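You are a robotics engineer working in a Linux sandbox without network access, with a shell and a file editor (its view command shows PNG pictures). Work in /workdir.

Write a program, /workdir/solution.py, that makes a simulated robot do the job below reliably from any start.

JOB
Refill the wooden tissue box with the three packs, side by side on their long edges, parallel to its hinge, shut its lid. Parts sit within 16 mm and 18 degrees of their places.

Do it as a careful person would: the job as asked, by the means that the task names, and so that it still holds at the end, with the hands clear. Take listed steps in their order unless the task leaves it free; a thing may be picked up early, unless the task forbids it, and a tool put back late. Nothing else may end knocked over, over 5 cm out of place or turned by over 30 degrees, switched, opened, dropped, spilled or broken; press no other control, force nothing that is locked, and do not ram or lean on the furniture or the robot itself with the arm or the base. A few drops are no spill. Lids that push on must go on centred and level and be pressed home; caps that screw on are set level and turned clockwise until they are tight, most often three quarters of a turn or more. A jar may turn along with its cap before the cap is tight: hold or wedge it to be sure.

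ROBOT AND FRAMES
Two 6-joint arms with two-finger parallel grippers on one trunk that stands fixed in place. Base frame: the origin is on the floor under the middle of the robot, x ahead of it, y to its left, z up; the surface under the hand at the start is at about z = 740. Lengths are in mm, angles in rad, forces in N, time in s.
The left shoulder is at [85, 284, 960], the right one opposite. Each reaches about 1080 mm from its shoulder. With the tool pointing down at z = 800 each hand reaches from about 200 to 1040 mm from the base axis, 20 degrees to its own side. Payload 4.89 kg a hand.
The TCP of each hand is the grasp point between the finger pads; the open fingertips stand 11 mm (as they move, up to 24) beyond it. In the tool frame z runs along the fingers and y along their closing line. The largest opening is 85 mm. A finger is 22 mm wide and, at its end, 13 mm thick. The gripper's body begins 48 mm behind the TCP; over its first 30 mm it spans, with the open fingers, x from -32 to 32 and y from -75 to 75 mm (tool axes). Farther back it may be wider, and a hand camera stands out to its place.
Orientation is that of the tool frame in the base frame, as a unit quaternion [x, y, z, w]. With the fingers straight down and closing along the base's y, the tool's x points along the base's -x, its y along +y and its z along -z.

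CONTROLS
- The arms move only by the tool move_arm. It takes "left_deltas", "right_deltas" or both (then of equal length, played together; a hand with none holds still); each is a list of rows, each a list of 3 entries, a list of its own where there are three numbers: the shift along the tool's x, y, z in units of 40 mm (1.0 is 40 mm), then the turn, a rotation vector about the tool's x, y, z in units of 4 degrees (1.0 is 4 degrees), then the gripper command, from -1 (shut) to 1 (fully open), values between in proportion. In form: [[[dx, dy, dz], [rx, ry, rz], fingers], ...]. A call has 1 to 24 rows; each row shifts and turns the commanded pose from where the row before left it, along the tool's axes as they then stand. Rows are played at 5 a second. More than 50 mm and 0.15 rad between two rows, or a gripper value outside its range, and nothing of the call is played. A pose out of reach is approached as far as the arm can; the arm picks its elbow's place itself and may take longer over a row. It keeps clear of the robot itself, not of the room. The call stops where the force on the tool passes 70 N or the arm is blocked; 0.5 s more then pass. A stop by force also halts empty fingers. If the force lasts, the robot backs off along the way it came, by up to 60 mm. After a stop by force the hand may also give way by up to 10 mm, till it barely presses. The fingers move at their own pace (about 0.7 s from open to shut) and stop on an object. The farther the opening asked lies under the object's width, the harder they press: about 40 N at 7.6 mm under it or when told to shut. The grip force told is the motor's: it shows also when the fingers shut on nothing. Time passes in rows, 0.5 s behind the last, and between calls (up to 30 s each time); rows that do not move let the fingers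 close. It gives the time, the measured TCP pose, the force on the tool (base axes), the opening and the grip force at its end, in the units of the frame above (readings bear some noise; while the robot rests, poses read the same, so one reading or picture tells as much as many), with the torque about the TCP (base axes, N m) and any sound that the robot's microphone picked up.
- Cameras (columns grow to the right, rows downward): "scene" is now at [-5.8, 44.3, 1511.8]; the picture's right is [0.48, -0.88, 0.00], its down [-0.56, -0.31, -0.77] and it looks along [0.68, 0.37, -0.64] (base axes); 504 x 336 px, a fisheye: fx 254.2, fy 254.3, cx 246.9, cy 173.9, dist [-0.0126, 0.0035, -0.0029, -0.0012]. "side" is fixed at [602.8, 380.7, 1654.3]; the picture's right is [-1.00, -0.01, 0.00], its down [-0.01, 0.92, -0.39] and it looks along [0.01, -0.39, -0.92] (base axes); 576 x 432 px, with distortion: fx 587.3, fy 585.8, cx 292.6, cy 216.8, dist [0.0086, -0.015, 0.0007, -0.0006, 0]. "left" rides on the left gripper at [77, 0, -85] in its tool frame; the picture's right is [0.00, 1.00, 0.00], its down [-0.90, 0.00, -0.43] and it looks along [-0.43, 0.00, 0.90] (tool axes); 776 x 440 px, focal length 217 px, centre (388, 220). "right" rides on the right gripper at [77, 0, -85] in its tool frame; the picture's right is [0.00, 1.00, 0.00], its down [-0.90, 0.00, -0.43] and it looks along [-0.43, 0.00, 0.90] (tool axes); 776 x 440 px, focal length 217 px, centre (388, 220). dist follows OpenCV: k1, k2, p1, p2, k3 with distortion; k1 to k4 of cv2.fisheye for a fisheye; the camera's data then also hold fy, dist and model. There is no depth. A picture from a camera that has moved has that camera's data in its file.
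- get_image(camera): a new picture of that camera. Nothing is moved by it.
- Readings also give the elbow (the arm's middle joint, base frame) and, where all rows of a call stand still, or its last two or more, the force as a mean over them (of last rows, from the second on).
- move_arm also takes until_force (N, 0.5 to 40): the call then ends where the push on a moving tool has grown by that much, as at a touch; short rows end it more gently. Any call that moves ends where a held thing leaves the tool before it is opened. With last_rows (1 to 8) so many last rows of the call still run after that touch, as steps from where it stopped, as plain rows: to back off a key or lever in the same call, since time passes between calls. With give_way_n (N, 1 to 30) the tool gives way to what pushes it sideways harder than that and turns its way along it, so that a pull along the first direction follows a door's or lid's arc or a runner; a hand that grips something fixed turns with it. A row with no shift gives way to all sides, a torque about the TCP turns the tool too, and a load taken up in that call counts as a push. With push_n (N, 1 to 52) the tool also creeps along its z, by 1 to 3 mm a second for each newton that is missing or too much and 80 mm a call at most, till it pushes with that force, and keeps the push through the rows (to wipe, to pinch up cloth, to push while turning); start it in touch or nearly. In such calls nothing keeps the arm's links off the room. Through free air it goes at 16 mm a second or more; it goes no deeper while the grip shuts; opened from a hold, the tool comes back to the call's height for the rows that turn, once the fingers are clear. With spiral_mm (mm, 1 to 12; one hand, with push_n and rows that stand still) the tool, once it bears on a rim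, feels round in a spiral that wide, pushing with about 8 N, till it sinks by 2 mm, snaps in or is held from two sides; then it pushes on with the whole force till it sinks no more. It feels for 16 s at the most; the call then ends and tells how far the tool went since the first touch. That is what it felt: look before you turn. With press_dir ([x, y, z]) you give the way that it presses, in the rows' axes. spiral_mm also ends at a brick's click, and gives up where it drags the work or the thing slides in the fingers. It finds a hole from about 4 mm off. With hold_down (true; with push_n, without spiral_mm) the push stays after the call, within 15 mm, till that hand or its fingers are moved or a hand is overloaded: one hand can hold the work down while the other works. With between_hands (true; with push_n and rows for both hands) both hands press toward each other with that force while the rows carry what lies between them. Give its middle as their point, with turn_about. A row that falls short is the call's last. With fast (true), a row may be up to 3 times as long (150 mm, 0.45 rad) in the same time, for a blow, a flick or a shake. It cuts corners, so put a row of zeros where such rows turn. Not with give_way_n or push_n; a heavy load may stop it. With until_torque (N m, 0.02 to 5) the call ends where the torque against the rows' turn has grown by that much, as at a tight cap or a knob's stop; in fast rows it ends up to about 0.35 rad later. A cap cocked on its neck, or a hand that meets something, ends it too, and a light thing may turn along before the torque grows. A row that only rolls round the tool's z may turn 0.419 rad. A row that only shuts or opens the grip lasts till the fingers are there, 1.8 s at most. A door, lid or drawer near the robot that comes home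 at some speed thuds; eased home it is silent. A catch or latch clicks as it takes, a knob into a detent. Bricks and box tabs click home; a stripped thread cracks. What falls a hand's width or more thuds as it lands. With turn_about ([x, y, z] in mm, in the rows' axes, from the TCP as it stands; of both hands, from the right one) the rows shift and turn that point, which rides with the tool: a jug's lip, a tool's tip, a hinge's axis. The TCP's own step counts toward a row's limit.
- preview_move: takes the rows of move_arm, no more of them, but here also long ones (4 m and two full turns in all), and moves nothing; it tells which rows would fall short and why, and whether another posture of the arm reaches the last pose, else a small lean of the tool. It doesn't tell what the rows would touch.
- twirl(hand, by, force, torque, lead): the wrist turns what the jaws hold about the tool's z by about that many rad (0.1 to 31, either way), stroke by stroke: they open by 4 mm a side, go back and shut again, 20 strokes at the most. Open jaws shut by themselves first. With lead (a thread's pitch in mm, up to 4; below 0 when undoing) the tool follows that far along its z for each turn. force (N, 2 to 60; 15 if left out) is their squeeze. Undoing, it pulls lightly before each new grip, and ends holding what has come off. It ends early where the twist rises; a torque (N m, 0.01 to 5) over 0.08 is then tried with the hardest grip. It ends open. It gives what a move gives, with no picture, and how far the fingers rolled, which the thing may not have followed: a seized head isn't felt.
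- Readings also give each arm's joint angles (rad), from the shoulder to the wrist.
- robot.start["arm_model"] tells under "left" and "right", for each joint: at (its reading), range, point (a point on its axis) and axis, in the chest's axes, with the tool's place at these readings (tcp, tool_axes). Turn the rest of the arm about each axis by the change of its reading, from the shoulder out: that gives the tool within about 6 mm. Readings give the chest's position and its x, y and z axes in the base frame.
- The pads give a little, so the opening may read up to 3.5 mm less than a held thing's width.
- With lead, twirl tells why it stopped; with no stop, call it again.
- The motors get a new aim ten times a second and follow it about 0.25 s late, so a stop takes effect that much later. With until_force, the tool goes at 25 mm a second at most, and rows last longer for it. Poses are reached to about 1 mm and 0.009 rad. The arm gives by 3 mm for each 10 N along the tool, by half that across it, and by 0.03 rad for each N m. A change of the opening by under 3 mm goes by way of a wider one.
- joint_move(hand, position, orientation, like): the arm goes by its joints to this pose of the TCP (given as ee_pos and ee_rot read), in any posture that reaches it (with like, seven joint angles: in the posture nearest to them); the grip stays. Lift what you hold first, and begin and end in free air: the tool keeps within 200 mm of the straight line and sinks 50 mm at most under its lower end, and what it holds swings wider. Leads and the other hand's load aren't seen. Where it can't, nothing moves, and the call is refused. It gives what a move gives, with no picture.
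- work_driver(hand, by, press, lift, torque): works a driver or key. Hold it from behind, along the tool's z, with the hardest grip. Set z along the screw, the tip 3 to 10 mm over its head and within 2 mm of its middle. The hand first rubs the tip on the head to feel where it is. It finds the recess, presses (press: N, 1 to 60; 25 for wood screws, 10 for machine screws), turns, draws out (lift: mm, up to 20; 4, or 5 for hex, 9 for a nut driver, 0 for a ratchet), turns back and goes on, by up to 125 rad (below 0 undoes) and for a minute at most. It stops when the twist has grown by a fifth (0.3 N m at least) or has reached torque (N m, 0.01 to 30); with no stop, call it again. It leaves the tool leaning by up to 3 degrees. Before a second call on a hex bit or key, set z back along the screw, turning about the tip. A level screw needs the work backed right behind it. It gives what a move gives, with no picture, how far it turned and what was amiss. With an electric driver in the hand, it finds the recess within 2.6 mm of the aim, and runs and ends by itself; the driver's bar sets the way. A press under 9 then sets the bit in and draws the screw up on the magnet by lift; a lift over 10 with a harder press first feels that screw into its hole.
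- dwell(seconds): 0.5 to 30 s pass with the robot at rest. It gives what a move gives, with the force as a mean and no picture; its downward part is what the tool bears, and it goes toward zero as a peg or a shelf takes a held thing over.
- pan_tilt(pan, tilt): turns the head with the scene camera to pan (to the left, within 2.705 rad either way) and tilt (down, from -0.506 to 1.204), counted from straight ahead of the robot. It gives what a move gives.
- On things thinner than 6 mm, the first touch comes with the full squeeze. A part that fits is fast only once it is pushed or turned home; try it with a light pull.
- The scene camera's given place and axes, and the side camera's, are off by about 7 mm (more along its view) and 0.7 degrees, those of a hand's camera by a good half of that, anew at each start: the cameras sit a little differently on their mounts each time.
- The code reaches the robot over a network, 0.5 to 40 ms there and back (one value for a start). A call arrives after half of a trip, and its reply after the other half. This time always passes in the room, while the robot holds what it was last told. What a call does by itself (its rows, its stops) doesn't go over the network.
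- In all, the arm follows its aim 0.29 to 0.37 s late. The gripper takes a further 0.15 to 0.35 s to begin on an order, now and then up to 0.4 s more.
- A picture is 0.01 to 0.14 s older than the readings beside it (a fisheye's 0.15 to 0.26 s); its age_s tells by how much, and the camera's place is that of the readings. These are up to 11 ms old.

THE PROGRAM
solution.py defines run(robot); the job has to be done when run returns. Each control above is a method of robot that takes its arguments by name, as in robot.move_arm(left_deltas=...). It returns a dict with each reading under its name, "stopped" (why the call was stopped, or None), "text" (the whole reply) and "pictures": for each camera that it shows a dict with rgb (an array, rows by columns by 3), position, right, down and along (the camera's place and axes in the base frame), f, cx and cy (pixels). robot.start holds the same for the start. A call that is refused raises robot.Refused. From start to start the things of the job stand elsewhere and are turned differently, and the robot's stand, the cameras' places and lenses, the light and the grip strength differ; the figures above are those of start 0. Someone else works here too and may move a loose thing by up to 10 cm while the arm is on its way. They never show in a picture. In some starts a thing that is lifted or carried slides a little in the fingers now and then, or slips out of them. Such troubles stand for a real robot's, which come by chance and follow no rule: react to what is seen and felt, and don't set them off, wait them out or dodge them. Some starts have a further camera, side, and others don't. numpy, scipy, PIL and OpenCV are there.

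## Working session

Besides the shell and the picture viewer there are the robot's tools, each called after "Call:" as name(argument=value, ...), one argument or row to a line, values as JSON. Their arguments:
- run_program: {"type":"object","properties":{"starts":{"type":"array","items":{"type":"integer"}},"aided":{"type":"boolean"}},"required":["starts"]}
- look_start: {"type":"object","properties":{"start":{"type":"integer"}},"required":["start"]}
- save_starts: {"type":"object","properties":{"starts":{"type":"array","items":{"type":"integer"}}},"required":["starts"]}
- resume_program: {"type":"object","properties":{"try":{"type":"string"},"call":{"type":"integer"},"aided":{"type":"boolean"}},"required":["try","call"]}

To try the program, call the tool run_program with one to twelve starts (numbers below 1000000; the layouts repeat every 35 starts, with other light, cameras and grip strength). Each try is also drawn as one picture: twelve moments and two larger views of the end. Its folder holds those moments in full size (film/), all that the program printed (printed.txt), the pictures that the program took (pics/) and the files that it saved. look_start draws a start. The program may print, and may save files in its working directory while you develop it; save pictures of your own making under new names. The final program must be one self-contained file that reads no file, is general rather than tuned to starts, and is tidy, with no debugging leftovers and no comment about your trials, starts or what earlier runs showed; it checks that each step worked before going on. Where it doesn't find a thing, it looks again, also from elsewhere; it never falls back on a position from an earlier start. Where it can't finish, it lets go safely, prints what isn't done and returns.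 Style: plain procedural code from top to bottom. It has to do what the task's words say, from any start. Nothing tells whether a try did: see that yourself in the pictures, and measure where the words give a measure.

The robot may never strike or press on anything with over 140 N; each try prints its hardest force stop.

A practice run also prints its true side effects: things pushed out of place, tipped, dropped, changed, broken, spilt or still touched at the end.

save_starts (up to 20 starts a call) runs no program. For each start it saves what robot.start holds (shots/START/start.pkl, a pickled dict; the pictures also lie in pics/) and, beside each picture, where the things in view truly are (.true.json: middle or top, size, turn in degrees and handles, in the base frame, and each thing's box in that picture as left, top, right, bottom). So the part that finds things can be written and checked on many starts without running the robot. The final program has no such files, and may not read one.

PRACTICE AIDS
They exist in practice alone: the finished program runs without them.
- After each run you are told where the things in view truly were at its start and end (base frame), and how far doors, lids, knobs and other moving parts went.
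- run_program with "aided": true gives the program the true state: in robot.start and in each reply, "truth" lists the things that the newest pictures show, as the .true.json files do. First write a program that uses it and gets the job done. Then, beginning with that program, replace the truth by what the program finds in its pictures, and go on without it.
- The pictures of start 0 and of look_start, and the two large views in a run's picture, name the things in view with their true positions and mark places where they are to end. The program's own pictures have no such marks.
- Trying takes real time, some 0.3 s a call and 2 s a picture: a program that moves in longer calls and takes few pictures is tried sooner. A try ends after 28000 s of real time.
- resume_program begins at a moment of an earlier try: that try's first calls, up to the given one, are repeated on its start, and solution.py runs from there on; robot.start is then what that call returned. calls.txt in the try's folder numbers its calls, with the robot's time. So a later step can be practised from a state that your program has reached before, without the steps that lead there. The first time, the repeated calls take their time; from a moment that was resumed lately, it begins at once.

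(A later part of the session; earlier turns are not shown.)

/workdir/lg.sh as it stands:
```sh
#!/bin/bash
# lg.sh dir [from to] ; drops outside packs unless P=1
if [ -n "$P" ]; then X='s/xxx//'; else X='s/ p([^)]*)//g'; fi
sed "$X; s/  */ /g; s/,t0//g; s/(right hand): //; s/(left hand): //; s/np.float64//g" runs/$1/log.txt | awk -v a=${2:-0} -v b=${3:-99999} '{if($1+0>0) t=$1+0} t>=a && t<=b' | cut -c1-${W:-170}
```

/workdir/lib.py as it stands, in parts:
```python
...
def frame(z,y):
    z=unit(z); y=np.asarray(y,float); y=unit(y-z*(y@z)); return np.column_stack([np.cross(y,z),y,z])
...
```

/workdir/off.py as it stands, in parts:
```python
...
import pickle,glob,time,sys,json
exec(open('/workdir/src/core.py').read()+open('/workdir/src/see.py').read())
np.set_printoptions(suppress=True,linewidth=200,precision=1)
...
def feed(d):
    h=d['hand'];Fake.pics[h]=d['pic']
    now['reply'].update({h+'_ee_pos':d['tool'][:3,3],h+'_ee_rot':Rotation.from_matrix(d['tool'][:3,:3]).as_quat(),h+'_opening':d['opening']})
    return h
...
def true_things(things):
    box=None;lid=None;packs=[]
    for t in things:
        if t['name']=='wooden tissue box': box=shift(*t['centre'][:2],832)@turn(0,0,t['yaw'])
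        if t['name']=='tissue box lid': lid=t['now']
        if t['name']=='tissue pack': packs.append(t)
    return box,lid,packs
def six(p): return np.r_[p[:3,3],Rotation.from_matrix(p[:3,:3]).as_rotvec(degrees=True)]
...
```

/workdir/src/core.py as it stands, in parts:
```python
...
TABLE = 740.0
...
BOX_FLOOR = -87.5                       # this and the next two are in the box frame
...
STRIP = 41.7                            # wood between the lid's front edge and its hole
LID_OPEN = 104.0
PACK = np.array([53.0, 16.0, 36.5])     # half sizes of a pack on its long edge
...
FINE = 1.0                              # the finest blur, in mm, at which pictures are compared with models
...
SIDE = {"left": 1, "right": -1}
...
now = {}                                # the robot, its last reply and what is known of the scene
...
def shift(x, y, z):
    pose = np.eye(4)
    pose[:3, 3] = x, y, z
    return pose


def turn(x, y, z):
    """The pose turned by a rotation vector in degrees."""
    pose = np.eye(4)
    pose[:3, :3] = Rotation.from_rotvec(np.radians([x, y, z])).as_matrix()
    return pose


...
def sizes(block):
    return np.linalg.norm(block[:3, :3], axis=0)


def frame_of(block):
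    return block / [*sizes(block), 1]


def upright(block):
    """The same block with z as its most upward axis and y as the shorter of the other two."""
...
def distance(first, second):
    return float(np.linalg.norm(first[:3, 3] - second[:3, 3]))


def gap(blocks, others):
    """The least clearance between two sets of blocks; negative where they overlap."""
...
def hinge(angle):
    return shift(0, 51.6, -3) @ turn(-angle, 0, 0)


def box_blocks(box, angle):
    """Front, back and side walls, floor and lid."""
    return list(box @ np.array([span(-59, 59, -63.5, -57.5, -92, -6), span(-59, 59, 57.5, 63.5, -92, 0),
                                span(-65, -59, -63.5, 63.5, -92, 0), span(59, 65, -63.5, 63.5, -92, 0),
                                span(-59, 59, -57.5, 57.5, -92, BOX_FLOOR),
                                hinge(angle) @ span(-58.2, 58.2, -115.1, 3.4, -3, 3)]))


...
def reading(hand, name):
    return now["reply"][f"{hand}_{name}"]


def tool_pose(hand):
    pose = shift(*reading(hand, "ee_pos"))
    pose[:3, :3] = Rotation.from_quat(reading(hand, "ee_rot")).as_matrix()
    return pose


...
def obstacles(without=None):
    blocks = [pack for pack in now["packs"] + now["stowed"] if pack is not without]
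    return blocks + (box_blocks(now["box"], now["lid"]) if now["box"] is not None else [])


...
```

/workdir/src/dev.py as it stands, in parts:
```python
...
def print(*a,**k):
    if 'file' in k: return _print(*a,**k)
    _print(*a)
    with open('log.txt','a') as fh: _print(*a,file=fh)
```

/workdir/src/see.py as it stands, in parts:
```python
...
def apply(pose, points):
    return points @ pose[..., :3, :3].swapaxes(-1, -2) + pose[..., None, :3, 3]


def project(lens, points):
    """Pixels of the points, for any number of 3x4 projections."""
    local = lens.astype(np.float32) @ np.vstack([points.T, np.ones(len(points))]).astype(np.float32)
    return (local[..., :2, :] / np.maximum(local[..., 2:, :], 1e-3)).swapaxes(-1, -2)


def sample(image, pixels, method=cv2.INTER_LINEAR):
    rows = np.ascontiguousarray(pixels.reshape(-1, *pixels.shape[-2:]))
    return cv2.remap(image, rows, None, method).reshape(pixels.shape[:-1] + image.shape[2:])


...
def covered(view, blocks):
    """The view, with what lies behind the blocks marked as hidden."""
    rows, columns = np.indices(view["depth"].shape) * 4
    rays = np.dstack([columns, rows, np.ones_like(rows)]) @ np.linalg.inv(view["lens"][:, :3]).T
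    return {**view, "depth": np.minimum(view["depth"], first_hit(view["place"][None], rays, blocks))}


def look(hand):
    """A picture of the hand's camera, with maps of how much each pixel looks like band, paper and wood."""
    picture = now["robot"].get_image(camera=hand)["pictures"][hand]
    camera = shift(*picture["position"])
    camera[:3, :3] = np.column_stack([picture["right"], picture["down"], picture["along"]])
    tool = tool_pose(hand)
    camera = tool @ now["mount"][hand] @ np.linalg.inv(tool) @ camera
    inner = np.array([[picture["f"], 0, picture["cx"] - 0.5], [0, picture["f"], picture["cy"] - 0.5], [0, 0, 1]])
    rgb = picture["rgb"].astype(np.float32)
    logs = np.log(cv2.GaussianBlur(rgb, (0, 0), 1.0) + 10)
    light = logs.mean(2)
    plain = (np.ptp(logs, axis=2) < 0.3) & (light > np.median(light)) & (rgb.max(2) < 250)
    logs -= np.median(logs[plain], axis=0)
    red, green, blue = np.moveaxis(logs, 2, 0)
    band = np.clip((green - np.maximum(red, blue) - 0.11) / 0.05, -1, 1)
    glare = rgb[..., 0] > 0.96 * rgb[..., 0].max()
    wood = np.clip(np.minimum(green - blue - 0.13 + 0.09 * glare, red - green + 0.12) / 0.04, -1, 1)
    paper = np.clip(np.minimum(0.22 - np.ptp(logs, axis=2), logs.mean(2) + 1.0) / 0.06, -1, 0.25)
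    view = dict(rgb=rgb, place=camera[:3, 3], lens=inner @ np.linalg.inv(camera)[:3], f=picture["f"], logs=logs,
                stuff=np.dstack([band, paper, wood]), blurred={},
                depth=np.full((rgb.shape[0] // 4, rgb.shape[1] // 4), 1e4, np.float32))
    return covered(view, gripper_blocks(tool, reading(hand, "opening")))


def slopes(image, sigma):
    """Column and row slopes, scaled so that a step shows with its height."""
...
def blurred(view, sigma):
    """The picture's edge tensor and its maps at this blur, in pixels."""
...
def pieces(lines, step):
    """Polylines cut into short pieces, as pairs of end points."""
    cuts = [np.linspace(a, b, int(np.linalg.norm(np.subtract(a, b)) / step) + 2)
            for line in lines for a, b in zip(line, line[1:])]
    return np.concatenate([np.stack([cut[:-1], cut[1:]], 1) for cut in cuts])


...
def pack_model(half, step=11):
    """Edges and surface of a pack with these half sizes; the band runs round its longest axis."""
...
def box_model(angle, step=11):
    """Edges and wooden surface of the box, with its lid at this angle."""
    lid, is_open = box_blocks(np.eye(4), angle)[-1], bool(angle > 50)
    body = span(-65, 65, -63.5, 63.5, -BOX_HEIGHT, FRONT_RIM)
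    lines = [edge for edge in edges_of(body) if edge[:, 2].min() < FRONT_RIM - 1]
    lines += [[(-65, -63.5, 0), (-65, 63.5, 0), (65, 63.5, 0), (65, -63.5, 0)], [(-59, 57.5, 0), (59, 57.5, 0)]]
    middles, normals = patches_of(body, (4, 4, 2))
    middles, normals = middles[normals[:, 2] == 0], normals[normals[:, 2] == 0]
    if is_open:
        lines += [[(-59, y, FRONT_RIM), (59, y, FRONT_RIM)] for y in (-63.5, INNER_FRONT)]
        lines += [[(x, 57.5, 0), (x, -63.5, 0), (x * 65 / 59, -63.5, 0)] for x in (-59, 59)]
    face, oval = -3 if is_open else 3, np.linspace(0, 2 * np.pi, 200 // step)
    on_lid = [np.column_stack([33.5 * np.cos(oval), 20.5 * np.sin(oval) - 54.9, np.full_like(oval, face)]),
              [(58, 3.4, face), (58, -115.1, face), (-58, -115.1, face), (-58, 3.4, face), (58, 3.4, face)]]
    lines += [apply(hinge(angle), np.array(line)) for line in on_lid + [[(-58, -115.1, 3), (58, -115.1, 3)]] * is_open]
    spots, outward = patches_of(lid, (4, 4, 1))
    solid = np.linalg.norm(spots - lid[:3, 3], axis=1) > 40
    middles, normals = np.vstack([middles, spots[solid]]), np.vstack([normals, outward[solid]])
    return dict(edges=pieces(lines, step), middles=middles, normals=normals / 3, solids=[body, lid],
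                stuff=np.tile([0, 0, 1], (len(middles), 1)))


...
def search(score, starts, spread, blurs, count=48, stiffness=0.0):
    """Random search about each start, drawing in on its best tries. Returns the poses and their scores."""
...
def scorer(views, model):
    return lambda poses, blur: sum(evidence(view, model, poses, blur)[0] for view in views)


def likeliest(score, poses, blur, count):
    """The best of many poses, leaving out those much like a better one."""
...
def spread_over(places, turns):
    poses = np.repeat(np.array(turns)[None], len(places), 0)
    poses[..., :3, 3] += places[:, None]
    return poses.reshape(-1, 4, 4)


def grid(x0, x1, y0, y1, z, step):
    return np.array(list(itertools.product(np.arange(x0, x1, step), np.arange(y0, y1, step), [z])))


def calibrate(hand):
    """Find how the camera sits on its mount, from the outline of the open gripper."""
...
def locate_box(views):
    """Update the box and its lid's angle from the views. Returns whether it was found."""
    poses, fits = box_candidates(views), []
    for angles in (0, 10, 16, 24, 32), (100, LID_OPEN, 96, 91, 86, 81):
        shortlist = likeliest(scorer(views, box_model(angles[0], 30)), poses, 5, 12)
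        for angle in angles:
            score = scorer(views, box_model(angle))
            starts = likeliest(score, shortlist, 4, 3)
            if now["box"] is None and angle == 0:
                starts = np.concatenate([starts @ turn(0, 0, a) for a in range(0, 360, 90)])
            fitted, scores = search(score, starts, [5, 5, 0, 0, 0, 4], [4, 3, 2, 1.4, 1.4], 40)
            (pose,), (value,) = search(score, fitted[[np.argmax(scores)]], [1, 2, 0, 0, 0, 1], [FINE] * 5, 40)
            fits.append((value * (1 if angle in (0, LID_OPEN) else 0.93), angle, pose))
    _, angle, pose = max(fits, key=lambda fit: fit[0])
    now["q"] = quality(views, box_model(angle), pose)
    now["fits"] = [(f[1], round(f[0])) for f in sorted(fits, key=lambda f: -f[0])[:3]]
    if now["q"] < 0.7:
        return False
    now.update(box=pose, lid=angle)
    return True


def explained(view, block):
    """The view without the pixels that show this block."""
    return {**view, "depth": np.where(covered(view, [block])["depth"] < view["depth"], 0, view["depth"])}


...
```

```bash
cd /workdir
W=150 ./lg.sh 016_start5 55 135 | grep -v "travel\|set_fingers" | head -50; echo; grep -h "load \[" runs/016_start*/log.txt | head -20; grep -c "held thing" runs/016_start*/log.txt
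```

```text
 58.9 r pick [720 39 918] e3.2 o31.8/17.3 F2.2 box(798,-207,786,-55) lid 104.0 
 load [ 0.3 -0. 46.3] was [-0. 0.4 41.7]
 63.6 r stow [ 783 -218 923] e0.3 o31.8/17.7 F0.7 box(798,-207,786,-55) lid 104.0 in(0,-19,877,0,t1) 
 66.3 r stow [ 782 -220 885] e2.4 o31.8/17.6 F0.9 box(798,-207,786,-55) lid 104.0 in(2,-20,839,0) 
 68.4 r stow [ 788 -213 854] e1.0 o31.8/18.0 F0.6 box(798,-207,786,-55) lid 104.0 in(0,-1,808,0,t12) 
 70.7 r stow [ 788 -213 834] e1.3 o31.8/17.9 F1.5 box(798,-207,786,-55) lid 104.0 in(0,-1,789,0,t12) 
 74.9 r stow.let_go [ 788 -213 905] e0.9 o41.9/0.0 F1.0 box(798,-207,786,-55) lid 104.0 in(-0,6,781,0) 
plan ((3.2510696680854076), 1, 'right', True)
 82.6 r pick [914 -43 854] e2.2 o60.0/0.1 F0.6 box(798,-207,786,-55) lid 104.0 in(-0,6,781,0) 
 85.1 r pick [921 -38 821] e3.1 o60.0/0.0 F1.1 box(798,-207,786,-55) lid 104.0 in(-0,6,781,0) 
 90.2 r pick [921 -40 916] e2.5 o32.0/17.3 F0.8 box(798,-207,786,-55) lid 104.0 in(-0,6,781,0) 
 load [ 6.9 0.5 44. ] was [ 7.1 -3. 44.7]
 96.5 r stow [ 769 -222 920] e2.4 o32.0/17.5 F0.9 box(798,-207,786,-55) lid 104.0 in(-0,6,781,0) in(-2,-33,875,0) 
 100.3 r stow [ 768 -226 851] e1.4 o32.0/17.8 F2.5 box(798,-207,786,-55) lid 104.0 in(-0,6,781,0) in(-0,-35,807,0) 
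 101.9 r stow [ 775 -220 853] e21.7 o32.0/17.7 F3.1 box(806,-202,786,-56) lid 104.0 in(0,7,781,0) in(-1,-33,808,1,t4) STOP row 5 the force on the tool
 106.2 r stow.let_go [ 775 -220 924] e1.2 o42.0/0.1 F1.0 box(806,-202,786,-56) lid 104.0 in(0,7,781,0) in(-2,-29,781,0) 
plan ((4.876869589686978), 0, 'right', True)
 117.8 r pick [800 154 853] e2.0 o60.0/0.2 F0.3 box(806,-202,786,-56) lid 104.0 in(0,7,781,0) in(-2,-29,781,0) 
 120.3 r pick [801 158 822] e1.2 o60.0/0.1 F0.7 box(806,-202,786,-56) lid 104.0 in(0,7,781,0) in(-2,-29,781,0) 
 124.9 r pick [801 159 919] e1.2 o32.4/17.5 F0.8 box(806,-202,786,-56) lid 104.0 in(0,7,781,0) in(-2,-29,781,0) 
 load [ 4.1 0.4 45. ] was [ 3.5 0.5 40.9]
 134.7 r stow [ 765 -231 920] e2.5 o32.0/17.9 F0.6 box(806,-202,786,-56) lid 104.0 in(0,7,781,0) in(2,-49,875,0,t1) in(-2,-29,781,0) 

   load [ 1.2  0.2 48.6] was [ 0.7  0.3 43.2]
   load [ 0.9  0.5 49.6] was [-0.   0.4 44.7]
   load [ 0.7 -0.1 51.6] was [ 1.2  0.2 44.3]
   load [ 0.1 -0.1 47.5] was [-0.2 -0.4 44.2]
   load [-0.8 -0.5 56. ] was [ 0.1  0.1 44. ]
   load [ 8.  -0.2 33.4] was [11.   0.1 43.4]
   load [ 5.2 -0.1 23.7] was [ 8.  -0.2 33.4]
   load [ 2.6 -0.1 16.7] was [ 5.2 -0.1 23.7]
   load [ 1.9 -0.2 13.3] was [ 2.6 -0.1 16.7]
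   load [ 0.3 -0.  46.3] was [-0.   0.4 41.7]
   load [ 6.9  0.5 44. ] was [ 7.1 -3.  44.7]
   load [ 4.1  0.4 45. ] was [ 3.5  0.5 40.9]
   load [ 0.7  1.1 55.4] was [ 0.3  1.2 42.9]
   load [ 1.1 -0.2 48.4] was [ 1.5 -0.  43.6]
   load [ 0.9 -0.4 45.3] was [ 1.4 -0.3 41.6]
   load [ 0.  -0.5 53.8] was [-0.4  0.6 43.6]
   load [ 0.8 -0.3 51.9] was [ 1.3 -0.  42.3]
   load [10.1 -0.5 48.6] was [ 8.7  0.2 44. ]
runs/016_start1/log.txt:0
runs/016_start2/log.txt:0
runs/016_start3/log.txt:3
runs/016_start5/log.txt:0
runs/016_start6/log.txt:1
runs/016_start7/log.txt:0
```

```bash
cd /workdir && for s in 3 5 6; do echo == $s; grep -n "held thing\|load \[\|^plan" runs/016_start$s/log.txt | sed 's/ p([^)]*)//g; s/  */ /g' | cut -c1-150 | head -24; done
```

```text
== 3
25:plan (np.float64(2.685242996282296), 0, 'right', True)
33: 83.5 r stow [ 885 -168 880] e1.6 o25.3/0.0 F1.5 box(871,-151,786,76,t0) lid 104.0 in(-5,-19,781,1,t0) STOP row 10 (right hand): the held thing lef
39:plan (np.float64(32.03883524007136), 1, 'left', False)
51:plan (np.float64(0.3633642982100745), 1, 'right', True)
59: load [ 1.2 0.2 48.6] was [ 0.7 0.3 43.2]
84:plan (np.float64(0.3633371892714966), 1, 'right', True)
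91: load [ 0.9 0.5 49.6] was [-0. 0.4 44.7]
117:plan (np.float64(0.3672259989717902), 1, 'right', True)
149:plan (np.float64(0.36422362748742293), 1, 'right', True)
157: load [ 0.7 -0.1 51.6] was [ 1.2 0.2 44.3]
182:plan (np.float64(0.362100219136427), 1, 'right', True)
214:plan (np.float64(0.35962146349819), 1, 'right', True)
246:plan (np.float64(0.3616776165298024), 1, 'right', True)
254: load [ 0.1 -0.1 47.5] was [-0.2 -0.4 44.2]
279:plan (np.float64(0.36852372249985643), 1, 'right', True)
287: load [-0.8 -0.5 56. ] was [ 0.1 0.1 44. ]
307: 644.5 r set_down.travel [ 918 -162 992] e260.5 o25.1/0.2 F0.7 box(872,-151,786,76,t0) lid 104.0 in(-4,-16,781,1,t0) in(4,-4,834,1,t90) STOP row 4
312:plan (np.float64(0.3651023558914164), 1, 'right', True)
320:plan (np.float64(7.896404867402524), 0, 'left', True)
332: load [ 8. -0.2 33.4] was [11. 0.1 43.4]
337: load [ 5.2 -0.1 23.7] was [ 8. -0.2 33.4]
342: load [ 2.6 -0.1 16.7] was [ 5.2 -0.1 23.7]
347: load [ 1.9 -0.2 13.3] was [ 2.6 -0.1 16.7]
364: 762.4 r lower_lid.let_go [ 851 -105 855] e53.4 o57.2/0.6 F0.1 box(823,-113,786,107,t0) lid 19.8 in(-4,-35,781,-1,t0) in(5,12,782,-2,t176) STOP ro
== 5
19:plan (np.float64(0.5547854627490117), 0, 'right', True)
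26: load [ 0.3 -0. 46.3] was [-0. 0.4 41.7]
34:plan (np.float64(3.2510696680854076), 1, 'right', True)
40: load [ 6.9 0.5 44. ] was [ 7.1 -3. 44.7]
48:plan (np.float64(4.876869589686978), 0, 'right', True)
55: load [ 4.1 0.4 45. ] was [ 3.5 0.5 40.9]
80:plan (np.float64(0.3431379742276457), 0, 'right', True)
87: load [ 0.7 1.1 55.4] was [ 0.3 1.2 42.9]
113:plan (np.float64(0.33787222549023876), 0, 'right', True)
144:plan (np.float64(0.3409990577865295), 0, 'right', True)
151: load [ 1.1 -0.2 48.4] was [ 1.5 -0. 43.6]
176:plan (np.float64(0.3419681540456735), 0, 'right', True)
208:plan (np.float64(0.3373214182004864), 0, 'right', True)
215: load [ 0.9 -0.4 45.3] was [ 1.4 -0.3 41.6]
241:plan (np.float64(0.34739845242122297), 0, 'right', True)
247: load [ 0. -0.5 53.8] was [-0.4 0.6 43.6]
273:plan (np.float64(0.34632651862843783), 0, 'right', True)
304:plan (np.float64(0.3388214005272566), 0, 'right', True)
335:plan (np.float64(0.3437390697673051), 0, 'right', True)
== 6
31:plan (np.float64(0.6080946859560181), 1, 'right', True)
38: load [ 0.8 -0.3 51.9] was [ 1.3 -0. 42.3]
46:plan (np.float64(1.1340393862538138), 0, 'right', True)
59:plan (np.float64(3.5500323459740724), 0, 'right', True)
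65: 148.5 r stow.travel [ 888 -78 1036] e290.5 o25.8/0.1 F0.6 box(683,-207,786,-20,t0) lid 104.0 in(-0,4,781,-1,t0) in(1,36,781,-1,t0) STOP row 8 (rig
72:plan (np.float64(3.54585211773745), 0, 'right', True)
80: load [10.1 -0.5 48.6] was [ 8.7 0.2 44. ]
```

```bash
cd /workdir && cat > t5.py <<'E'
exec(open('off.py').read())
np.set_printoptions(precision=2)
R={}
def sub(m,lines): return {**m,'edges':pieces(lines,6),'stuff':m['stuff']*0}
oval=np.linspace(0,2*np.pi,30)
for run in sorted(glob.glob('runs/01[56]_*')):
    now.update(mount={h:np.eye(4) for h in SIDE})
    for f in sorted(glob.glob(run+'/v*.pkl')):
        d=pickle.load(open(f,'rb'));h=feed(d);box,lid,T=true_things(d['truth'])
        if d['tag']=='cal': calibrate(h);continue
        if d['tag']!='box' or d['load'] is not None or box is None: continue
        v=look(h);m=box_model(round(lid))
        if abs(lid)<1:
            F=dict(front=[[(-59,-63.5,0),(59,-63.5,0)]],back=[[(-59,63.5,0),(59,63.5,0)]],g1=[[(-59,55,0),(59,55,0)]],g2=[[(-59,57.5,0),(59,57.5,0)]],
               hole=[np.c_[33.5*np.cos(oval),20.5*np.sin(oval)-3.3,0*oval]])
        elif lid>103:
            H=lambda *l:[apply(hinge(104),np.array(x,float)) for x in l]
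            F=dict(fo=[[(-59,-63.5,-6),(59,-63.5,-6)]],fi=[[(-59,-57.5,-6),(59,-57.5,-6)]],lt=H([(-58,-115.1,3),(58,-115.1,3)]),lb=H([(-58,-115.1,-3),(58,-115.1,-3)]),
               lh=H([(-58,3.4,-3),(58,3.4,-3)]),lhole=H(np.c_[33.5*np.cos(oval),20.5*np.sin(oval)-54.9,0*oval-3]))
        else: continue
        ys=np.arange(-2,3.01,.1)
        for k,l in F.items():
            s=scorer([v],sub(m,l))(np.array([box@shift(0,y,0) for y in ys])[None],.6)[0];R.setdefault(k,[]).append(ys[s.argmax()])
for k,r in R.items(): print(k,len(r),np.median(r).round(2),np.mean(r).round(2),np.std(r).round(2))
E
python3 t5.py
```

```text
front 17 0.0 -0.09 0.43
back 17 0.7 0.56 0.4
g1 17 0.9 0.67 0.41
g2 17 -1.5 -1.19 0.84
hole 17 0.7 0.58 0.4
fo 24 0.1 -0.1 0.48
fi 24 0.35 0.24 0.56
lt 24 0.05 -0.37 1.38
lb 24 2.05 1.83 0.65
lh 24 1.2 1.28 0.64
lhole 24 1.3 1.25 0.76
```

```bash
cd /workdir && python3 - <<'E'
s=open('src/see.py').read()
s=s.replace("-115.1","-LID_LENGTH").replace("- 54.9","- 55.1").replace("[(-65, -63.5, 0), (-65, 63.5, 0), (65, 63.5, 0), (65, -63.5, 0)], [(-59, 57.5, 0), (59, 57.5, 0)]","[(-65, -63.5, 0), (-65, 64, 0), (65, 64, 0), (65, -63.5, 0)], [(-59, 58, 0), (59, 58, 0)]")
s=s.replace("def look(hand):","def look(hand, slack=0):").replace('reading(hand, "opening")))\n\n\ndef slopes','reading(hand, "opening") + slack))\n\n\ndef slopes')
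s=s.replace('''    now["q"] = quality(views, box_model(angle), pose)
    now["fits"] = [(f[1], round(f[0])) for f in sorted(fits, key=lambda f: -f[0])[:3]]
    if now["q"] < 0.7:
''','''    if quality(views, box_model(angle), pose) < 0.95:
''')
a=s.index('def explained')
s=s[:a]+'''def explained(view, blocks):
    """The view without the pixels that show these blocks."""
    return {**view, "depth": np.where(covered(view, blocks)["depth"] < view["depth"], 0, view["depth"])}


def fit_pack(views, half, starts, leeway):
    """The best pack near the starts, as (score, quality, block). It is taken as level unless it clearly leans."""
    model = pack_model(half)
    score = scorer(views, model)
    poses, scores = search(score, starts, [4, 4, leeway, 0, 0, 5], [3, 2, 2, 1.4, 1.4, FINE], stiffness=2)
    start = poses[[np.argmax(scores)]]
    (level,), (level_score,) = search(score, start, [1, 1, leeway, 0, 0, 1], [FINE] * 5, stiffness=1)
    (leaning,), (lean_score,) = search(score, start, [3, 3, 5, 9, 7, 3], [3, 2, 2, 1.4, 1.4] + [FINE] * 7, 100)
    best, pose = max((level_score, level), (0.85 * lean_score - 20, leaning), key=lambda fit: fit[0])
    return best, quality(views, model, pose), upright(pose @ np.diag([*half, 1]))


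def pack_candidates(views, half, centre, radius, floor):
    """Resting poses within the radius whose band would fall on green pixels."""
    places = grid(centre[0] - radius, centre[0] + radius, centre[1] - radius, centre[1] + radius, floor + half[2], 6)
    rise, near = (0, 8) if half[2] == PACK[0] else (half[2], 1)
    green = [sample(blurred(view, near)[1] + 1, project(view["lens"], places + [0, 0, rise])[:, None])[:, 0, 0]
             for view in views]
    return spread_over(places[np.max(green, 0) > 0.8 / near], [turn(0, 0, a) for a in range(0, 180, 12)])


def pick_out_packs(views, options, leeway, most):
    """Take the best fitting pack out of the views again and again. Returns the total score and the blocks."""
    total, found, walls = 0, [], box_blocks(now["box"], now["lid"])[:4]
    while len(found) < most:
        fits = [fit_pack(views, half, likeliest(scorer(views, pack_model(half, 22)), poses, 3, 5), leeway)
                for half, poses in options if len(poses)]
        fits = [fit for fit in fits if fit[1] > 1.0 and gap([fit[2]], walls + found) > -5]
        if not fits:
            break
        score, _, block = max(fits, key=lambda fit: fit[0])
        total, found, views = total + score, found + [block], [explained(view, [block]) for view in views]
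    return total, found


def locate_packs(views, centre, radius, floor, leeway, most):
    """Blocks of the packs near a point: on their long edges, or also flat or on end if that fits better."""
    options = [(half, pack_candidates(views, half, centre, radius, floor))
               for half in (PACK, PACK[[0, 2, 1]], PACK[[2, 1, 0]])]
    return max((pick_out_packs(views, chosen, leeway, most) for chosen in (options[:1], options)),
               key=lambda result: result[0])[1]


def behind_box(views):
    return [covered(view, box_blocks(now["box"], now["lid"])) for view in views]


def locate_stowed(views):
    if now["lid"] > 50:
        packs = locate_packs(behind_box(views), now["box"][:2, 3], 54, now["box"][2, 3] + BOX_FLOOR, 0, 3)
        packs = [np.linalg.inv(now["box"]) @ pack for pack in packs]
        now["stowed"] = sorted((pack for pack in packs if np.abs(pack[:2, 3]).max() < 62), key=lambda pack: pack[1, 3])


def locate_loose(views, centre, radius):
    stowed = [now["box"] @ pack for pack in now["stowed"]]
    packs = locate_packs([explained(view, stowed) for view in behind_box(views)], centre, radius, TABLE + 2, 1,
                         3 - len(stowed))
    return [pack for pack in packs if np.abs((np.linalg.inv(now["box"]) @ pack)[:2, 3]).max() >= 62]


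def locate_clutter(views):
    """Points of the table plane where the views do not show bare table."""
    places = grid(500, 1100, -400, 400, TABLE, 10)
    bare = np.ones(len(places), bool)
    for view in views:
        pixels = project(view["lens"], places)[:, None]
        tensor, stuff = (sample(image, pixels)[:, 0] for image in blurred(view, 2))
        bare &= (tensor[:, 0] + tensor[:, 2] < 200) & (stuff[:, 1] > 0) & (sample(view["logs"].mean(2), pixels)[:, 0] > -0.35)
    now["clutter"] = places[~bare]


def see_box(hand, load=None):
    """Look at the box from where the hand is; an empty hand also looks at what is in it."""
    view = look(hand) if load is None else explained(look(hand), [tool_pose(hand) @ load])
    found = locate_box([view])
    if found and load is None:
        locate_stowed([view])
    return found


def see_pack(hand, pack):
    """Look at the pack and its neighbours. Returns the pack that is nearest to its last place, or None."""
    seen = locate_loose([look(hand)], pack[:2, 3], 135)
    unseen = [other for other in now["packs"] if other is not pack and gap([other], seen) > -8]
    now["packs"] = (seen + sorted(unseen, key=lambda other: -distance(other, pack)))[:3 - len(now["stowed"])]
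    return min(seen, key=lambda other: distance(other, pack), default=None)


def see_load(hand, load):
    """The held pack, near where it was in the hand, as a block in the tool frame."""
    view, tool, half = look(hand, 12), tool_pose(hand), sizes(load)
    score, expected = scorer([view], pack_model(half)), tool @ frame_of(load)
    slid = np.mgrid[-15:16:3, 0:1, -30:6:3].reshape(3, -1).T
    starts = [likeliest(score, expected @ spread_over(slid, [turn(0, a, 0) for a in turns]), 2, 2)
              for turns in ([0], [-24, -16, -8, 8, 16, 24])]
    poses, scores = search(score, np.concatenate([[expected], *starts]), [2, 1.5, 2, 3, 2, 1.5],
                           [2, 1.4, 1.4] + [FINE] * 9, 80, 2)
    return np.linalg.inv(tool) @ poses[np.argmax(scores * [1, 0.97, 0.97, 0.8, 0.8])] @ np.diag([*half, 1])
'''
open('src/see.py','w').write(s)
c=open('src/core.py').read()
c=c.replace("shift(0, 51.6, -3)","shift(0, 52.4, -3)").replace("-115.1","-LID_LENGTH").replace("LID_OPEN = 104.0","LID_LENGTH = 115.9                      # from the hinge to the lid's front edge\nLID_OPEN = 104.0")
c=c.replace('''    blocks = [pack for pack in now["packs"] + now["stowed"] if pack is not without]
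    return blocks + (box_blocks(now["box"], now["lid"]) if now["box"] is not None else [])''','''    if now["box"] is None:
        return []
    packs = now["packs"] + [now["box"] @ pack for pack in now["stowed"]]
    return [pack for pack in packs if without is None or distance(pack, without) > 1] + box_blocks(now["box"], now["lid"])''')
open('src/core.py','w').write(c)
E
sed -i 's/-115.1/-LID_LENGTH/' src/job.py
cat > t3.py <<'E'
exec(open('off.py').read())
E={};Q=[]
_q=quality
def quality(*a):
    Q.append(_q(*a));return Q[-1]
def perr(kind,b,T,f):
    if not T: return print(f,kind,'NO TRUTH')
    t=min(T,key=lambda t:np.linalg.norm(b[:3,3]-t['centre']));F=frame_of(b)
    yaw=np.degrees(np.arctan2(F[1,0],F[0,0]));tilt=np.degrees(np.arccos(min(1,abs(F[2,2]))))
    e=np.r_[(b[:3,3]-t['centre'])@F[:3,:3],(yaw-t['yaw']+90)%180-90,tilt-min(t['tilt'],180-t['tilt'])]
    if abs(e[:3]).max()>3.5 or abs(e[3:]).max()>4: print(f,kind,e,sizes(b),t['tilt'],flush=True)
    else: E.setdefault(kind,[]).append(e)
tags=sys.argv[1].split(',')
for run in sys.argv[2:]:
    now.update(box=None,lid=0.,stowed=[],packs=[],mount={h:np.eye(4) for h in SIDE});V=[]
    for f in sorted(glob.glob(run+'/v*.pkl'))[:60]:
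        d=pickle.load(open(f,'rb'));h=feed(d);box,lid,T=true_things(d['truth']);tag=d['tag'];f=f[5:-4]
        if tag=='cal': calibrate(h);continue
        if tag not in tags:
            if box is not None: now.update(box=box,lid=now['lid'] if lid is None else lid)
            continue
        if tag=='load': perr('load',d['tool']@see_load(h,d['load']),T,f)
        if tag=='survey':
            V.append(look(h))
            if len(V)<2: T0=T;continue
            T=T+T0;views=V;V=[]
            ok=locate_box(views);locate_stowed(views);now['packs']=locate_loose(views,(830,0),450)
            if len(now['packs'])+len(now['stowed'])<3: print(f,'missing',len(now['packs']),len(now['stowed']))
            for p in now['packs']: perr('survey',p,T,f)
        if tag=='box':
            Q.clear();ok=see_box(h,d['load']);E.setdefault('qbox',[]).append(Q[0])
            if d['load'] is None and now['lid']>50:
                n=sum(np.linalg.norm(np.array(t['centre'][:2])-box[:2,3])<62 for t in T)
                if n!=len(now['stowed']): print(f,'count',n,len(now['stowed']))
                for p in now['stowed']: perr('in',now['box']@p,T,f)
        if tag in('box','survey') and box is not None:
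            e=six(np.linalg.inv(box)@now['box'])[[0,1,5]]
            if not ok or abs(e).max()>2.5 or abs(now['lid']-lid)>4: print(f,ok,e,now['lid'],lid)
            else: E.setdefault('box'+str(lid>50),[]).append(e)
        if tag=='pack':
            t=min(T,key=lambda t:np.linalg.norm(d['tool'][:3,3]-t['centre']));now['packs']=[]
            p=see_pack(h,shift(*t['centre']))
            if p is None: print(f,'pack none')
            for q in now['packs']: perr('pack' if q is p else 'other',q,T,f)
for k,e in E.items(): print(k,len(e),np.mean(e,0),np.std(e,0),np.min(e,0),np.max(e,0))
E
export OMP_NUM_THREADS=1 OPENBLAS_NUM_THREADS=1
time (python3 t3.py load,box,pack,survey runs/016_start{1,2,3} > /tmp/o1.txt 2>&1 & python3 t3.py load,box,pack,survey runs/016_start{5,6,7} runs/015* > /tmp/o2.txt 2>&1; wait); cat /tmp/o1.txt /tmp/o2.txt | sed 's/  */ /g' | cut -c1-190 | head -60
```

```text
survey 9 [ 0.2 0.1 0.1 -0.1 0.1] [0.4 0.4 1.1 0.6 0.3] [-0.8 -0.7 -1.2 -1.1 0. ] [0.7 0.4 2.4 0.9 0.9]
boxFalse 9 [0.1 0. 0.2] [0.6 0.4 0.4] [-0.9 -0.7 -0.3] [1. 0.5 1. ]
qbox 42 1.7011647219598105 0.13713960629695673 1.2848317827537268 2.001366989682162
boxTrue 36 [-0. -0.2 -0.1] [0.8 0.7 0.2] [-1.3 -1.5 -0.4] [1.2 1. 0.3]
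other 5 [-0.5 -1. -1.1 0.2 0. ] [1. 0.6 0.6 0.5 0. ] [-2.3 -1.5 -2. -0.3 0. ] [ 0.5 0.2 -0.1 1. 0. ]
pack 12 [-0.1 -0.1 -0.5 -0.1 0. ] [0.6 0.3 0.6 0.3 0. ] [-1.8 -0.4 -1.5 -0.5 0. ] [0.7 0.6 0.8 0.5 0. ]
load 38 [ 0.5 0.1 -0.3 -0.1 0.5] [0.7 0.8 0.5 0.5 0.7] [-0.8 -1.3 -1.7 -1.7 -0.6] [1.8 1.3 0.9 0.6 2.1]
in 13 [-0.5 -0.3 0. 0.1 0. ] [0.6 0.9 0. 0.2 0. ] [-1.9 -2. 0. -0.3 0. ] [0.4 1.1 0. 0.5 0. ]
016_start6/v022_survey missing 1 1
016_start6/v027_box count 3 2
016_start7/v021_box count 3 2
015_start0/v019_load load [ 0.6 -3.7 0.2 -1.7 -7.8] [53. 16. 36.5] 12
015_start0/v021_load load [ 0.2 -3.6 0.7 -0.6 -7.1] [53. 16. 36.5] 13
015_start0/v023_load load [ 9.6 -4.8 -7.4 0.2 -1.8] [53. 16. 36.5] 12
015_start0/v025_load load [ 9.7 -5.3 -6.9 0.5 -4.3] [53. 16. 36.5] 12
015_start0/v027_load load [ 2.3 -2.6 -1.7 -0.6 -4.2] [53. 16. 36.5] 12
survey 13 [0.4 0.2 0.3 0.1 0. ] [0.6 0.8 1. 0.7 0. ] [-0.4 -1.3 -1.3 -1.3 0. ] [1.8 1.8 2.4 1.3 0. ]
boxFalse 13 [-0.1 -0.2 -0.1] [0.6 0.5 0.3] [-1.5 -1.1 -0.5] [1.1 0.4 0.3]
qbox 56 1.6047675179981506 0.16576648156435891 1.2864829464699192 2.0376801263872104
boxTrue 49 [-0.1 -0.5 -0.1] [0.7 0.5 0.3] [-1.5 -1.5 -0.9] [1.4 0.7 0.5]
pack 16 [ 0.5 0.1 -0.6 0. 0. ] [0.6 0.5 0.7 0.4 0. ] [-0.6 -0.5 -1.9 -0.7 0. ] [1.7 1.2 0.6 0.8 0. ]
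other 3 [ 0.5 0.2 -1.1 -0.4 0. ] [0.3 0.5 0.6 0.3 0. ] [ 0.1 -0.4 -1.9 -0.7 0. ] [ 0.9 0.8 -0.3 0. 0. ]
load 44 [ 0.1 -0.4 0.2 -0.1 0.8] [0.9 0.7 0.9 0.5 0.8] [-2.3 -1.5 -2.1 -1.4 -1.9] [2.4 1.7 2.1 1.2 2.8]
in 16 [ 0.1 -0.1 0. 0.3 0. ] [0.6 1. 0. 0.7 0. ] [-1. -1.6 0. -0.6 0. ] [1. 2. 0. 2.8 0. ]
real	3m2.821s
user	4m57.927s
sys	0m12.823s
```

```bash
cd /workdir && ls && cat build.sh && cat src/core.py
```

```text
__pycache__
build.sh
cal.pkl
cal2.pkl
calfit.py
calfit2.py
e1.py
exp.sh
last.sh
layouts.py
lg.sh
lib.py
mont.py
off.py
pics
runs
sheet.py
shots
solution.py
src
start0
t1.py
t2.py
t3.py
t4.py
t5.py
t_reach.py
tab.py
vis.py
#!/bin/bash
cd /workdir
case $1 in
 final) cat src/core.py src/see.py src/job.py > solution.py;;
 dev) cat src/core.py src/see.py src/job.py src/dev.py > solution.py;;
 stub) cat src/core.py src/stub.py src/job.py src/dev.py > solution.py;;
esac
python3 -m py_compile solution.py && wc -l solution.py
"""Open the tissue box, stand the three packs in it along the hinge, and shut it.

Poses are 4x4 matrices in the base frame. A block is a pose whose axes are scaled by its half sizes.
The box frame lies in the middle of the box's top: x along the hinge, y toward the hinge, z up.
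"""
import itertools

import cv2
import numpy as np
from scipy.spatial.transform import Rotation

TABLE = 740.0
BOX_HEIGHT = 92.0
BOX_FLOOR = -87.5                       # this and the next two are in the box frame
FRONT_RIM = -6.0
INNER_FRONT = -57.5
STRIP = 41.7                            # wood between the lid's front edge and its hole
LID_LENGTH = 115.9                      # from the hinge to the lid's front edge
LID_OPEN = 104.0
PACK = np.array([53.0, 16.0, 36.5])     # half sizes of a pack on its long edge
BAND = 13.0                             # half the width of its green band
GRIP_DEPTH = 16.0
FINE = 1.0                              # the finest blur, in mm, at which pictures are compared with models
OUTLINE = np.array([                    # straight edges of one half of the open gripper, in the tool frame
    [12.8, -70.7, -64.9, 12.9, -73.3, -43.4], [-10.4, -61.6, -41.8, -11.2, -60.2, -55.5],
    [18.0, -29.5, -68.6, 18.2, -37.8, -58.8], [-10.0, -42.55, 7.6, -10.1, -42.55, -25.0],
    [11.0, -47.8, 6.6, 11.0, -43.4, 6.6], [8.3, -55.3, -23.1, 7.7, -55.7, -3.3],
    [11.0, -14.4, -50.1, 11.0, -8.1, -50.1], [11.1, -5.5, -50.8, 11.0, -0.7, -52.1],
    [8.1, -66.7, -35.3, 8.0, -61.3, -33.2], [17.6, -31.9, -47.7, 17.9, -22.2, -59.1]]).reshape(-1, 2, 3)
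SIDE = {"left": 1, "right": -1}
DOWN = np.diag([-1.0, 1.0, -1.0, 1.0])
HALF_TURN = np.diag([-1.0, -1.0, 1.0, 1.0])
STILL = [0.0, 0.0, 0.0]

now = {}                                # the robot, its last reply and what is known of the scene


# ---------------------------------------------------------------- geometry

def unit(vector):
    return vector / (np.linalg.norm(vector, axis=-1, keepdims=True) + 1e-12)


def shift(x, y, z):
    pose = np.eye(4)
    pose[:3, 3] = x, y, z
    return pose


def turn(x, y, z):
    """The pose turned by a rotation vector in degrees."""
    pose = np.eye(4)
    pose[:3, :3] = Rotation.from_rotvec(np.radians([x, y, z])).as_matrix()
    return pose


def span(x0, x1, y0, y1, z0, z1):
    half = np.abs([x1 - x0, y1 - y0, z1 - z0]) / 2
    return shift((x0 + x1) / 2, (y0 + y1) / 2, (z0 + z1) / 2) @ np.diag([*half, 1])


def sizes(block):
    return np.linalg.norm(block[:3, :3], axis=0)


def frame_of(block):
    return block / [*sizes(block), 1]


def upright(block):
    """The same block with z as its most upward axis and y as the shorter of the other two."""
    half, axes = sizes(block), frame_of(block)[:3, :3]
    z = int(np.argmax(np.abs(axes[2])))
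    y, x = sorted({0, 1, 2} - {z}, key=lambda i: half[i])
    up = axes[:, z] * np.sign(axes[2, z])
    result = block.copy()
    result[:3, :3] = np.column_stack([np.cross(axes[:, y], up), axes[:, y], up]) * half[[x, y, z]]
    return result


def distance(first, second):
    return float(np.linalg.norm(first[:3, 3] - second[:3, 3]))


def gap(blocks, others):
    """The least clearance between two sets of blocks; negative where they overlap."""
    if not len(blocks) or not len(others):
        return np.inf
    a, b = np.broadcast_arrays(np.array(blocks)[:, None, :3], np.array(others)[None, :, :3])
    edges_a, edges_b = a[..., :3].swapaxes(-1, -2), b[..., :3].swapaxes(-1, -2)
    crossed = np.cross(edges_a[..., None, :], edges_b[..., None, :, :]).reshape(*a.shape[:2], 9, 3)
    axes = unit(np.concatenate([edges_a, edges_b, crossed + 1e-6], axis=2))
    apart = np.abs(axes @ (a - b)[..., 3:])[..., 0]
    return float((apart - np.abs(axes @ a[..., :3]).sum(-1) - np.abs(axes @ b[..., :3]).sum(-1)).max(-1).min())


def hinge(angle):
    return shift(0, 52.4, -3) @ turn(-angle, 0, 0)


def box_blocks(box, angle):
    """Front, back and side walls, floor and lid."""
    return list(box @ np.array([span(-59, 59, -63.5, -57.5, -92, -6), span(-59, 59, 57.5, 63.5, -92, 0),
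                                span(-65, -59, -63.5, 63.5, -92, 0), span(59, 65, -63.5, 63.5, -92, 0),
                                span(-59, 59, -57.5, 57.5, -92, BOX_FLOOR),
                                hinge(angle) @ span(-58.2, 58.2, -LID_LENGTH, 3.4, -3, 3)]))


def tip(opening):
    """How far the fingertips stand beyond the TCP."""
    return np.sqrt(57.15 ** 2 - (opening / 2 - 6.2) ** 2) - 33.15


def gripper_blocks(tool, opening):
    pad, end = opening / 2, tip(opening)
    parts = [span(-22, 22, -45, 45, -58, -48), span(-38, 38, -45, 45, -240, -58), span(-55, 95, -40, 40, -240, -75)]
    for s in (1, -1):
        parts += [span(-11, 11, s * pad, s * (pad + 14), end - 14, end),
                  span(-13, 13, s * pad, s * (pad + 20), end - 28, end - 14),
                  span(-15, 15, s * pad, s * (pad + 31), end - 60, end - 28),
                  span(-13.5, 13.5, s * 45, s * 76, -96, -36)]
    return list(tool @ np.array(parts))


# ---------------------------------------------------------------- arms

def reading(hand, name):
    return now["reply"][f"{hand}_{name}"]


def tool_pose(hand):
    pose = shift(*reading(hand, "ee_pos"))
    pose[:3, :3] = Rotation.from_quat(reading(hand, "ee_rot")).as_matrix()
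    return pose


def arm_layout(hand, place, pointing):
    """The last arm link's direction, and by how much the arm could stretch further."""
    wrist = place - 242 * pointing - [60, 420 * SIDE[hand], 960]
    heading = np.arctan2(wrist[1], wrist[0]) + SIDE[hand] * np.arcsin(134 / max(134, np.hypot(*wrist[:2])))
    across = np.array([-np.sin(heading), np.cos(heading), 0])
    link = unit(np.cross(pointing, across))
    return link, 817 - np.linalg.norm(wrist - 100 * link - across * (wrist @ across))


def spare_reach(hand, tool):
    """What is left of the reach, short of the nearly straight arm."""
    return arm_layout(hand, tool[:3, 3], tool[:3, 2])[1] - 8


def wrist_roll(hand, tool):
    link = arm_layout(hand, tool[:3, 3], tool[:3, 2])[0]
    return np.degrees(np.arctan2(link @ tool[:3, 1], -link @ tool[:3, 0]))


def within_reach(hand, tool, pivot=0.0):
    """The pose, leaned away from the arm's base about a point on its axis as far as the reach demands."""
    centre = (tool @ [0, 0, pivot, 1])[:3]
    outward = unit(centre[:2] - [60, 420 * SIDE[hand]])
    for lean in range(46):
        leaned = shift(*centre) @ turn(lean * outward[1], -lean * outward[0], 0) @ shift(*-centre) @ tool
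        if spare_reach(hand, leaned) >= 0:
            break
    return leaned


def poses_between(hand, start, goal, step):
    """Poses along the straight way, with the wrist turning inside its range."""
    rolls = wrist_roll(hand, start), wrist_roll(hand, goal)
    swing = np.degrees(np.arccos(np.clip(start[:3, 2] @ goal[:3, 2], -1, 1)))
    count = int(max(distance(start, goal) / step, (abs(rolls[1] - rolls[0]) + swing) / 6.5)) + 1
    while True:
        poses = [start]
        for part in np.linspace(0, 1, count + 1)[1:]:
            pose = start + part * (goal - start)
            pointing = unit(pose[:3, 2])
            link = arm_layout(hand, pose[:3, 3], pointing)[0]
            pose[:3, :3] = np.column_stack([-link, np.cross(link, pointing), pointing])
            poses.append(pose @ turn(0, 0, rolls[0] + part * (rolls[1] - rolls[0])))
        if all(np.trace(a[:3, :3].T @ b[:3, :3]) > 1 + 2 * np.cos(0.14) for a, b in zip(poses, poses[1:])):
            return poses[1:]
        count += 1


def move(hand, goals, opening, step=40.0, rest=2, **options):
    """Take the tool through the goals. Returns False if the robot stopped on the way."""
    poses = [tool_pose(hand)]
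    for goal in goals:
        poses += poses_between(hand, poses[-1], goal, step)
    fingers = float(np.clip(opening / 42.5 - 1, -1, 1))
    rows = []
    for before, after in zip(poses, poses[1:]):
        change = np.linalg.inv(before) @ after
        spin = Rotation.from_matrix(change[:3, :3]).as_rotvec(degrees=True)
        rows.append([(change[:3, 3] / 40).tolist(), (spin / 4).tolist(), fingers])
    rows += [[STILL, STILL, fingers]] * rest
    for first in range(0, len(rows), 24):
        now["reply"] = now["robot"].move_arm(**{f"{hand}_deltas": rows[first:first + 24]}, **options)
        if now["reply"]["stopped"]:
            return False
    return True


def set_fingers(hand, opening):
    move(hand, [], opening, rest=6)


def obstacles(without=None):
    if now["box"] is None:
        return []
    packs = now["packs"] + [now["box"] @ pack for pack in now["stowed"]]
    return [pack for pack in packs if without is None or distance(pack, without) > 1] + box_blocks(now["box"], now["lid"])


def raised(hand, tool, height):
    return within_reach(hand, shift(0, 0, max(0, height - tool[2, 3])) @ tool)


def travel(hand, goal, opening, load=None):
    """Go up, across at the lowest clear height, and down to the goal. The load is a block in the tool frame."""
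    start = tool_pose(hand)
    in_the_way = obstacles() + [span(0, 2000, -1000, 1000, TABLE, TABLE + BOX_HEIGHT)]
    for height in np.arange(max(start[2, 3], goal[2, 3]), 1200, 15):
        way = [raised(hand, start, height), raised(hand, goal, height)]
        swept = [block for pose in [way[0]] + poses_between(hand, *way, 25)
                 for block in gripper_blocks(pose, opening) + ([] if load is None else [pose @ load])]
        if height > 1045 or gap(swept, in_the_way) > 12:
            break
    return move(hand, way + [goal], opening)
```

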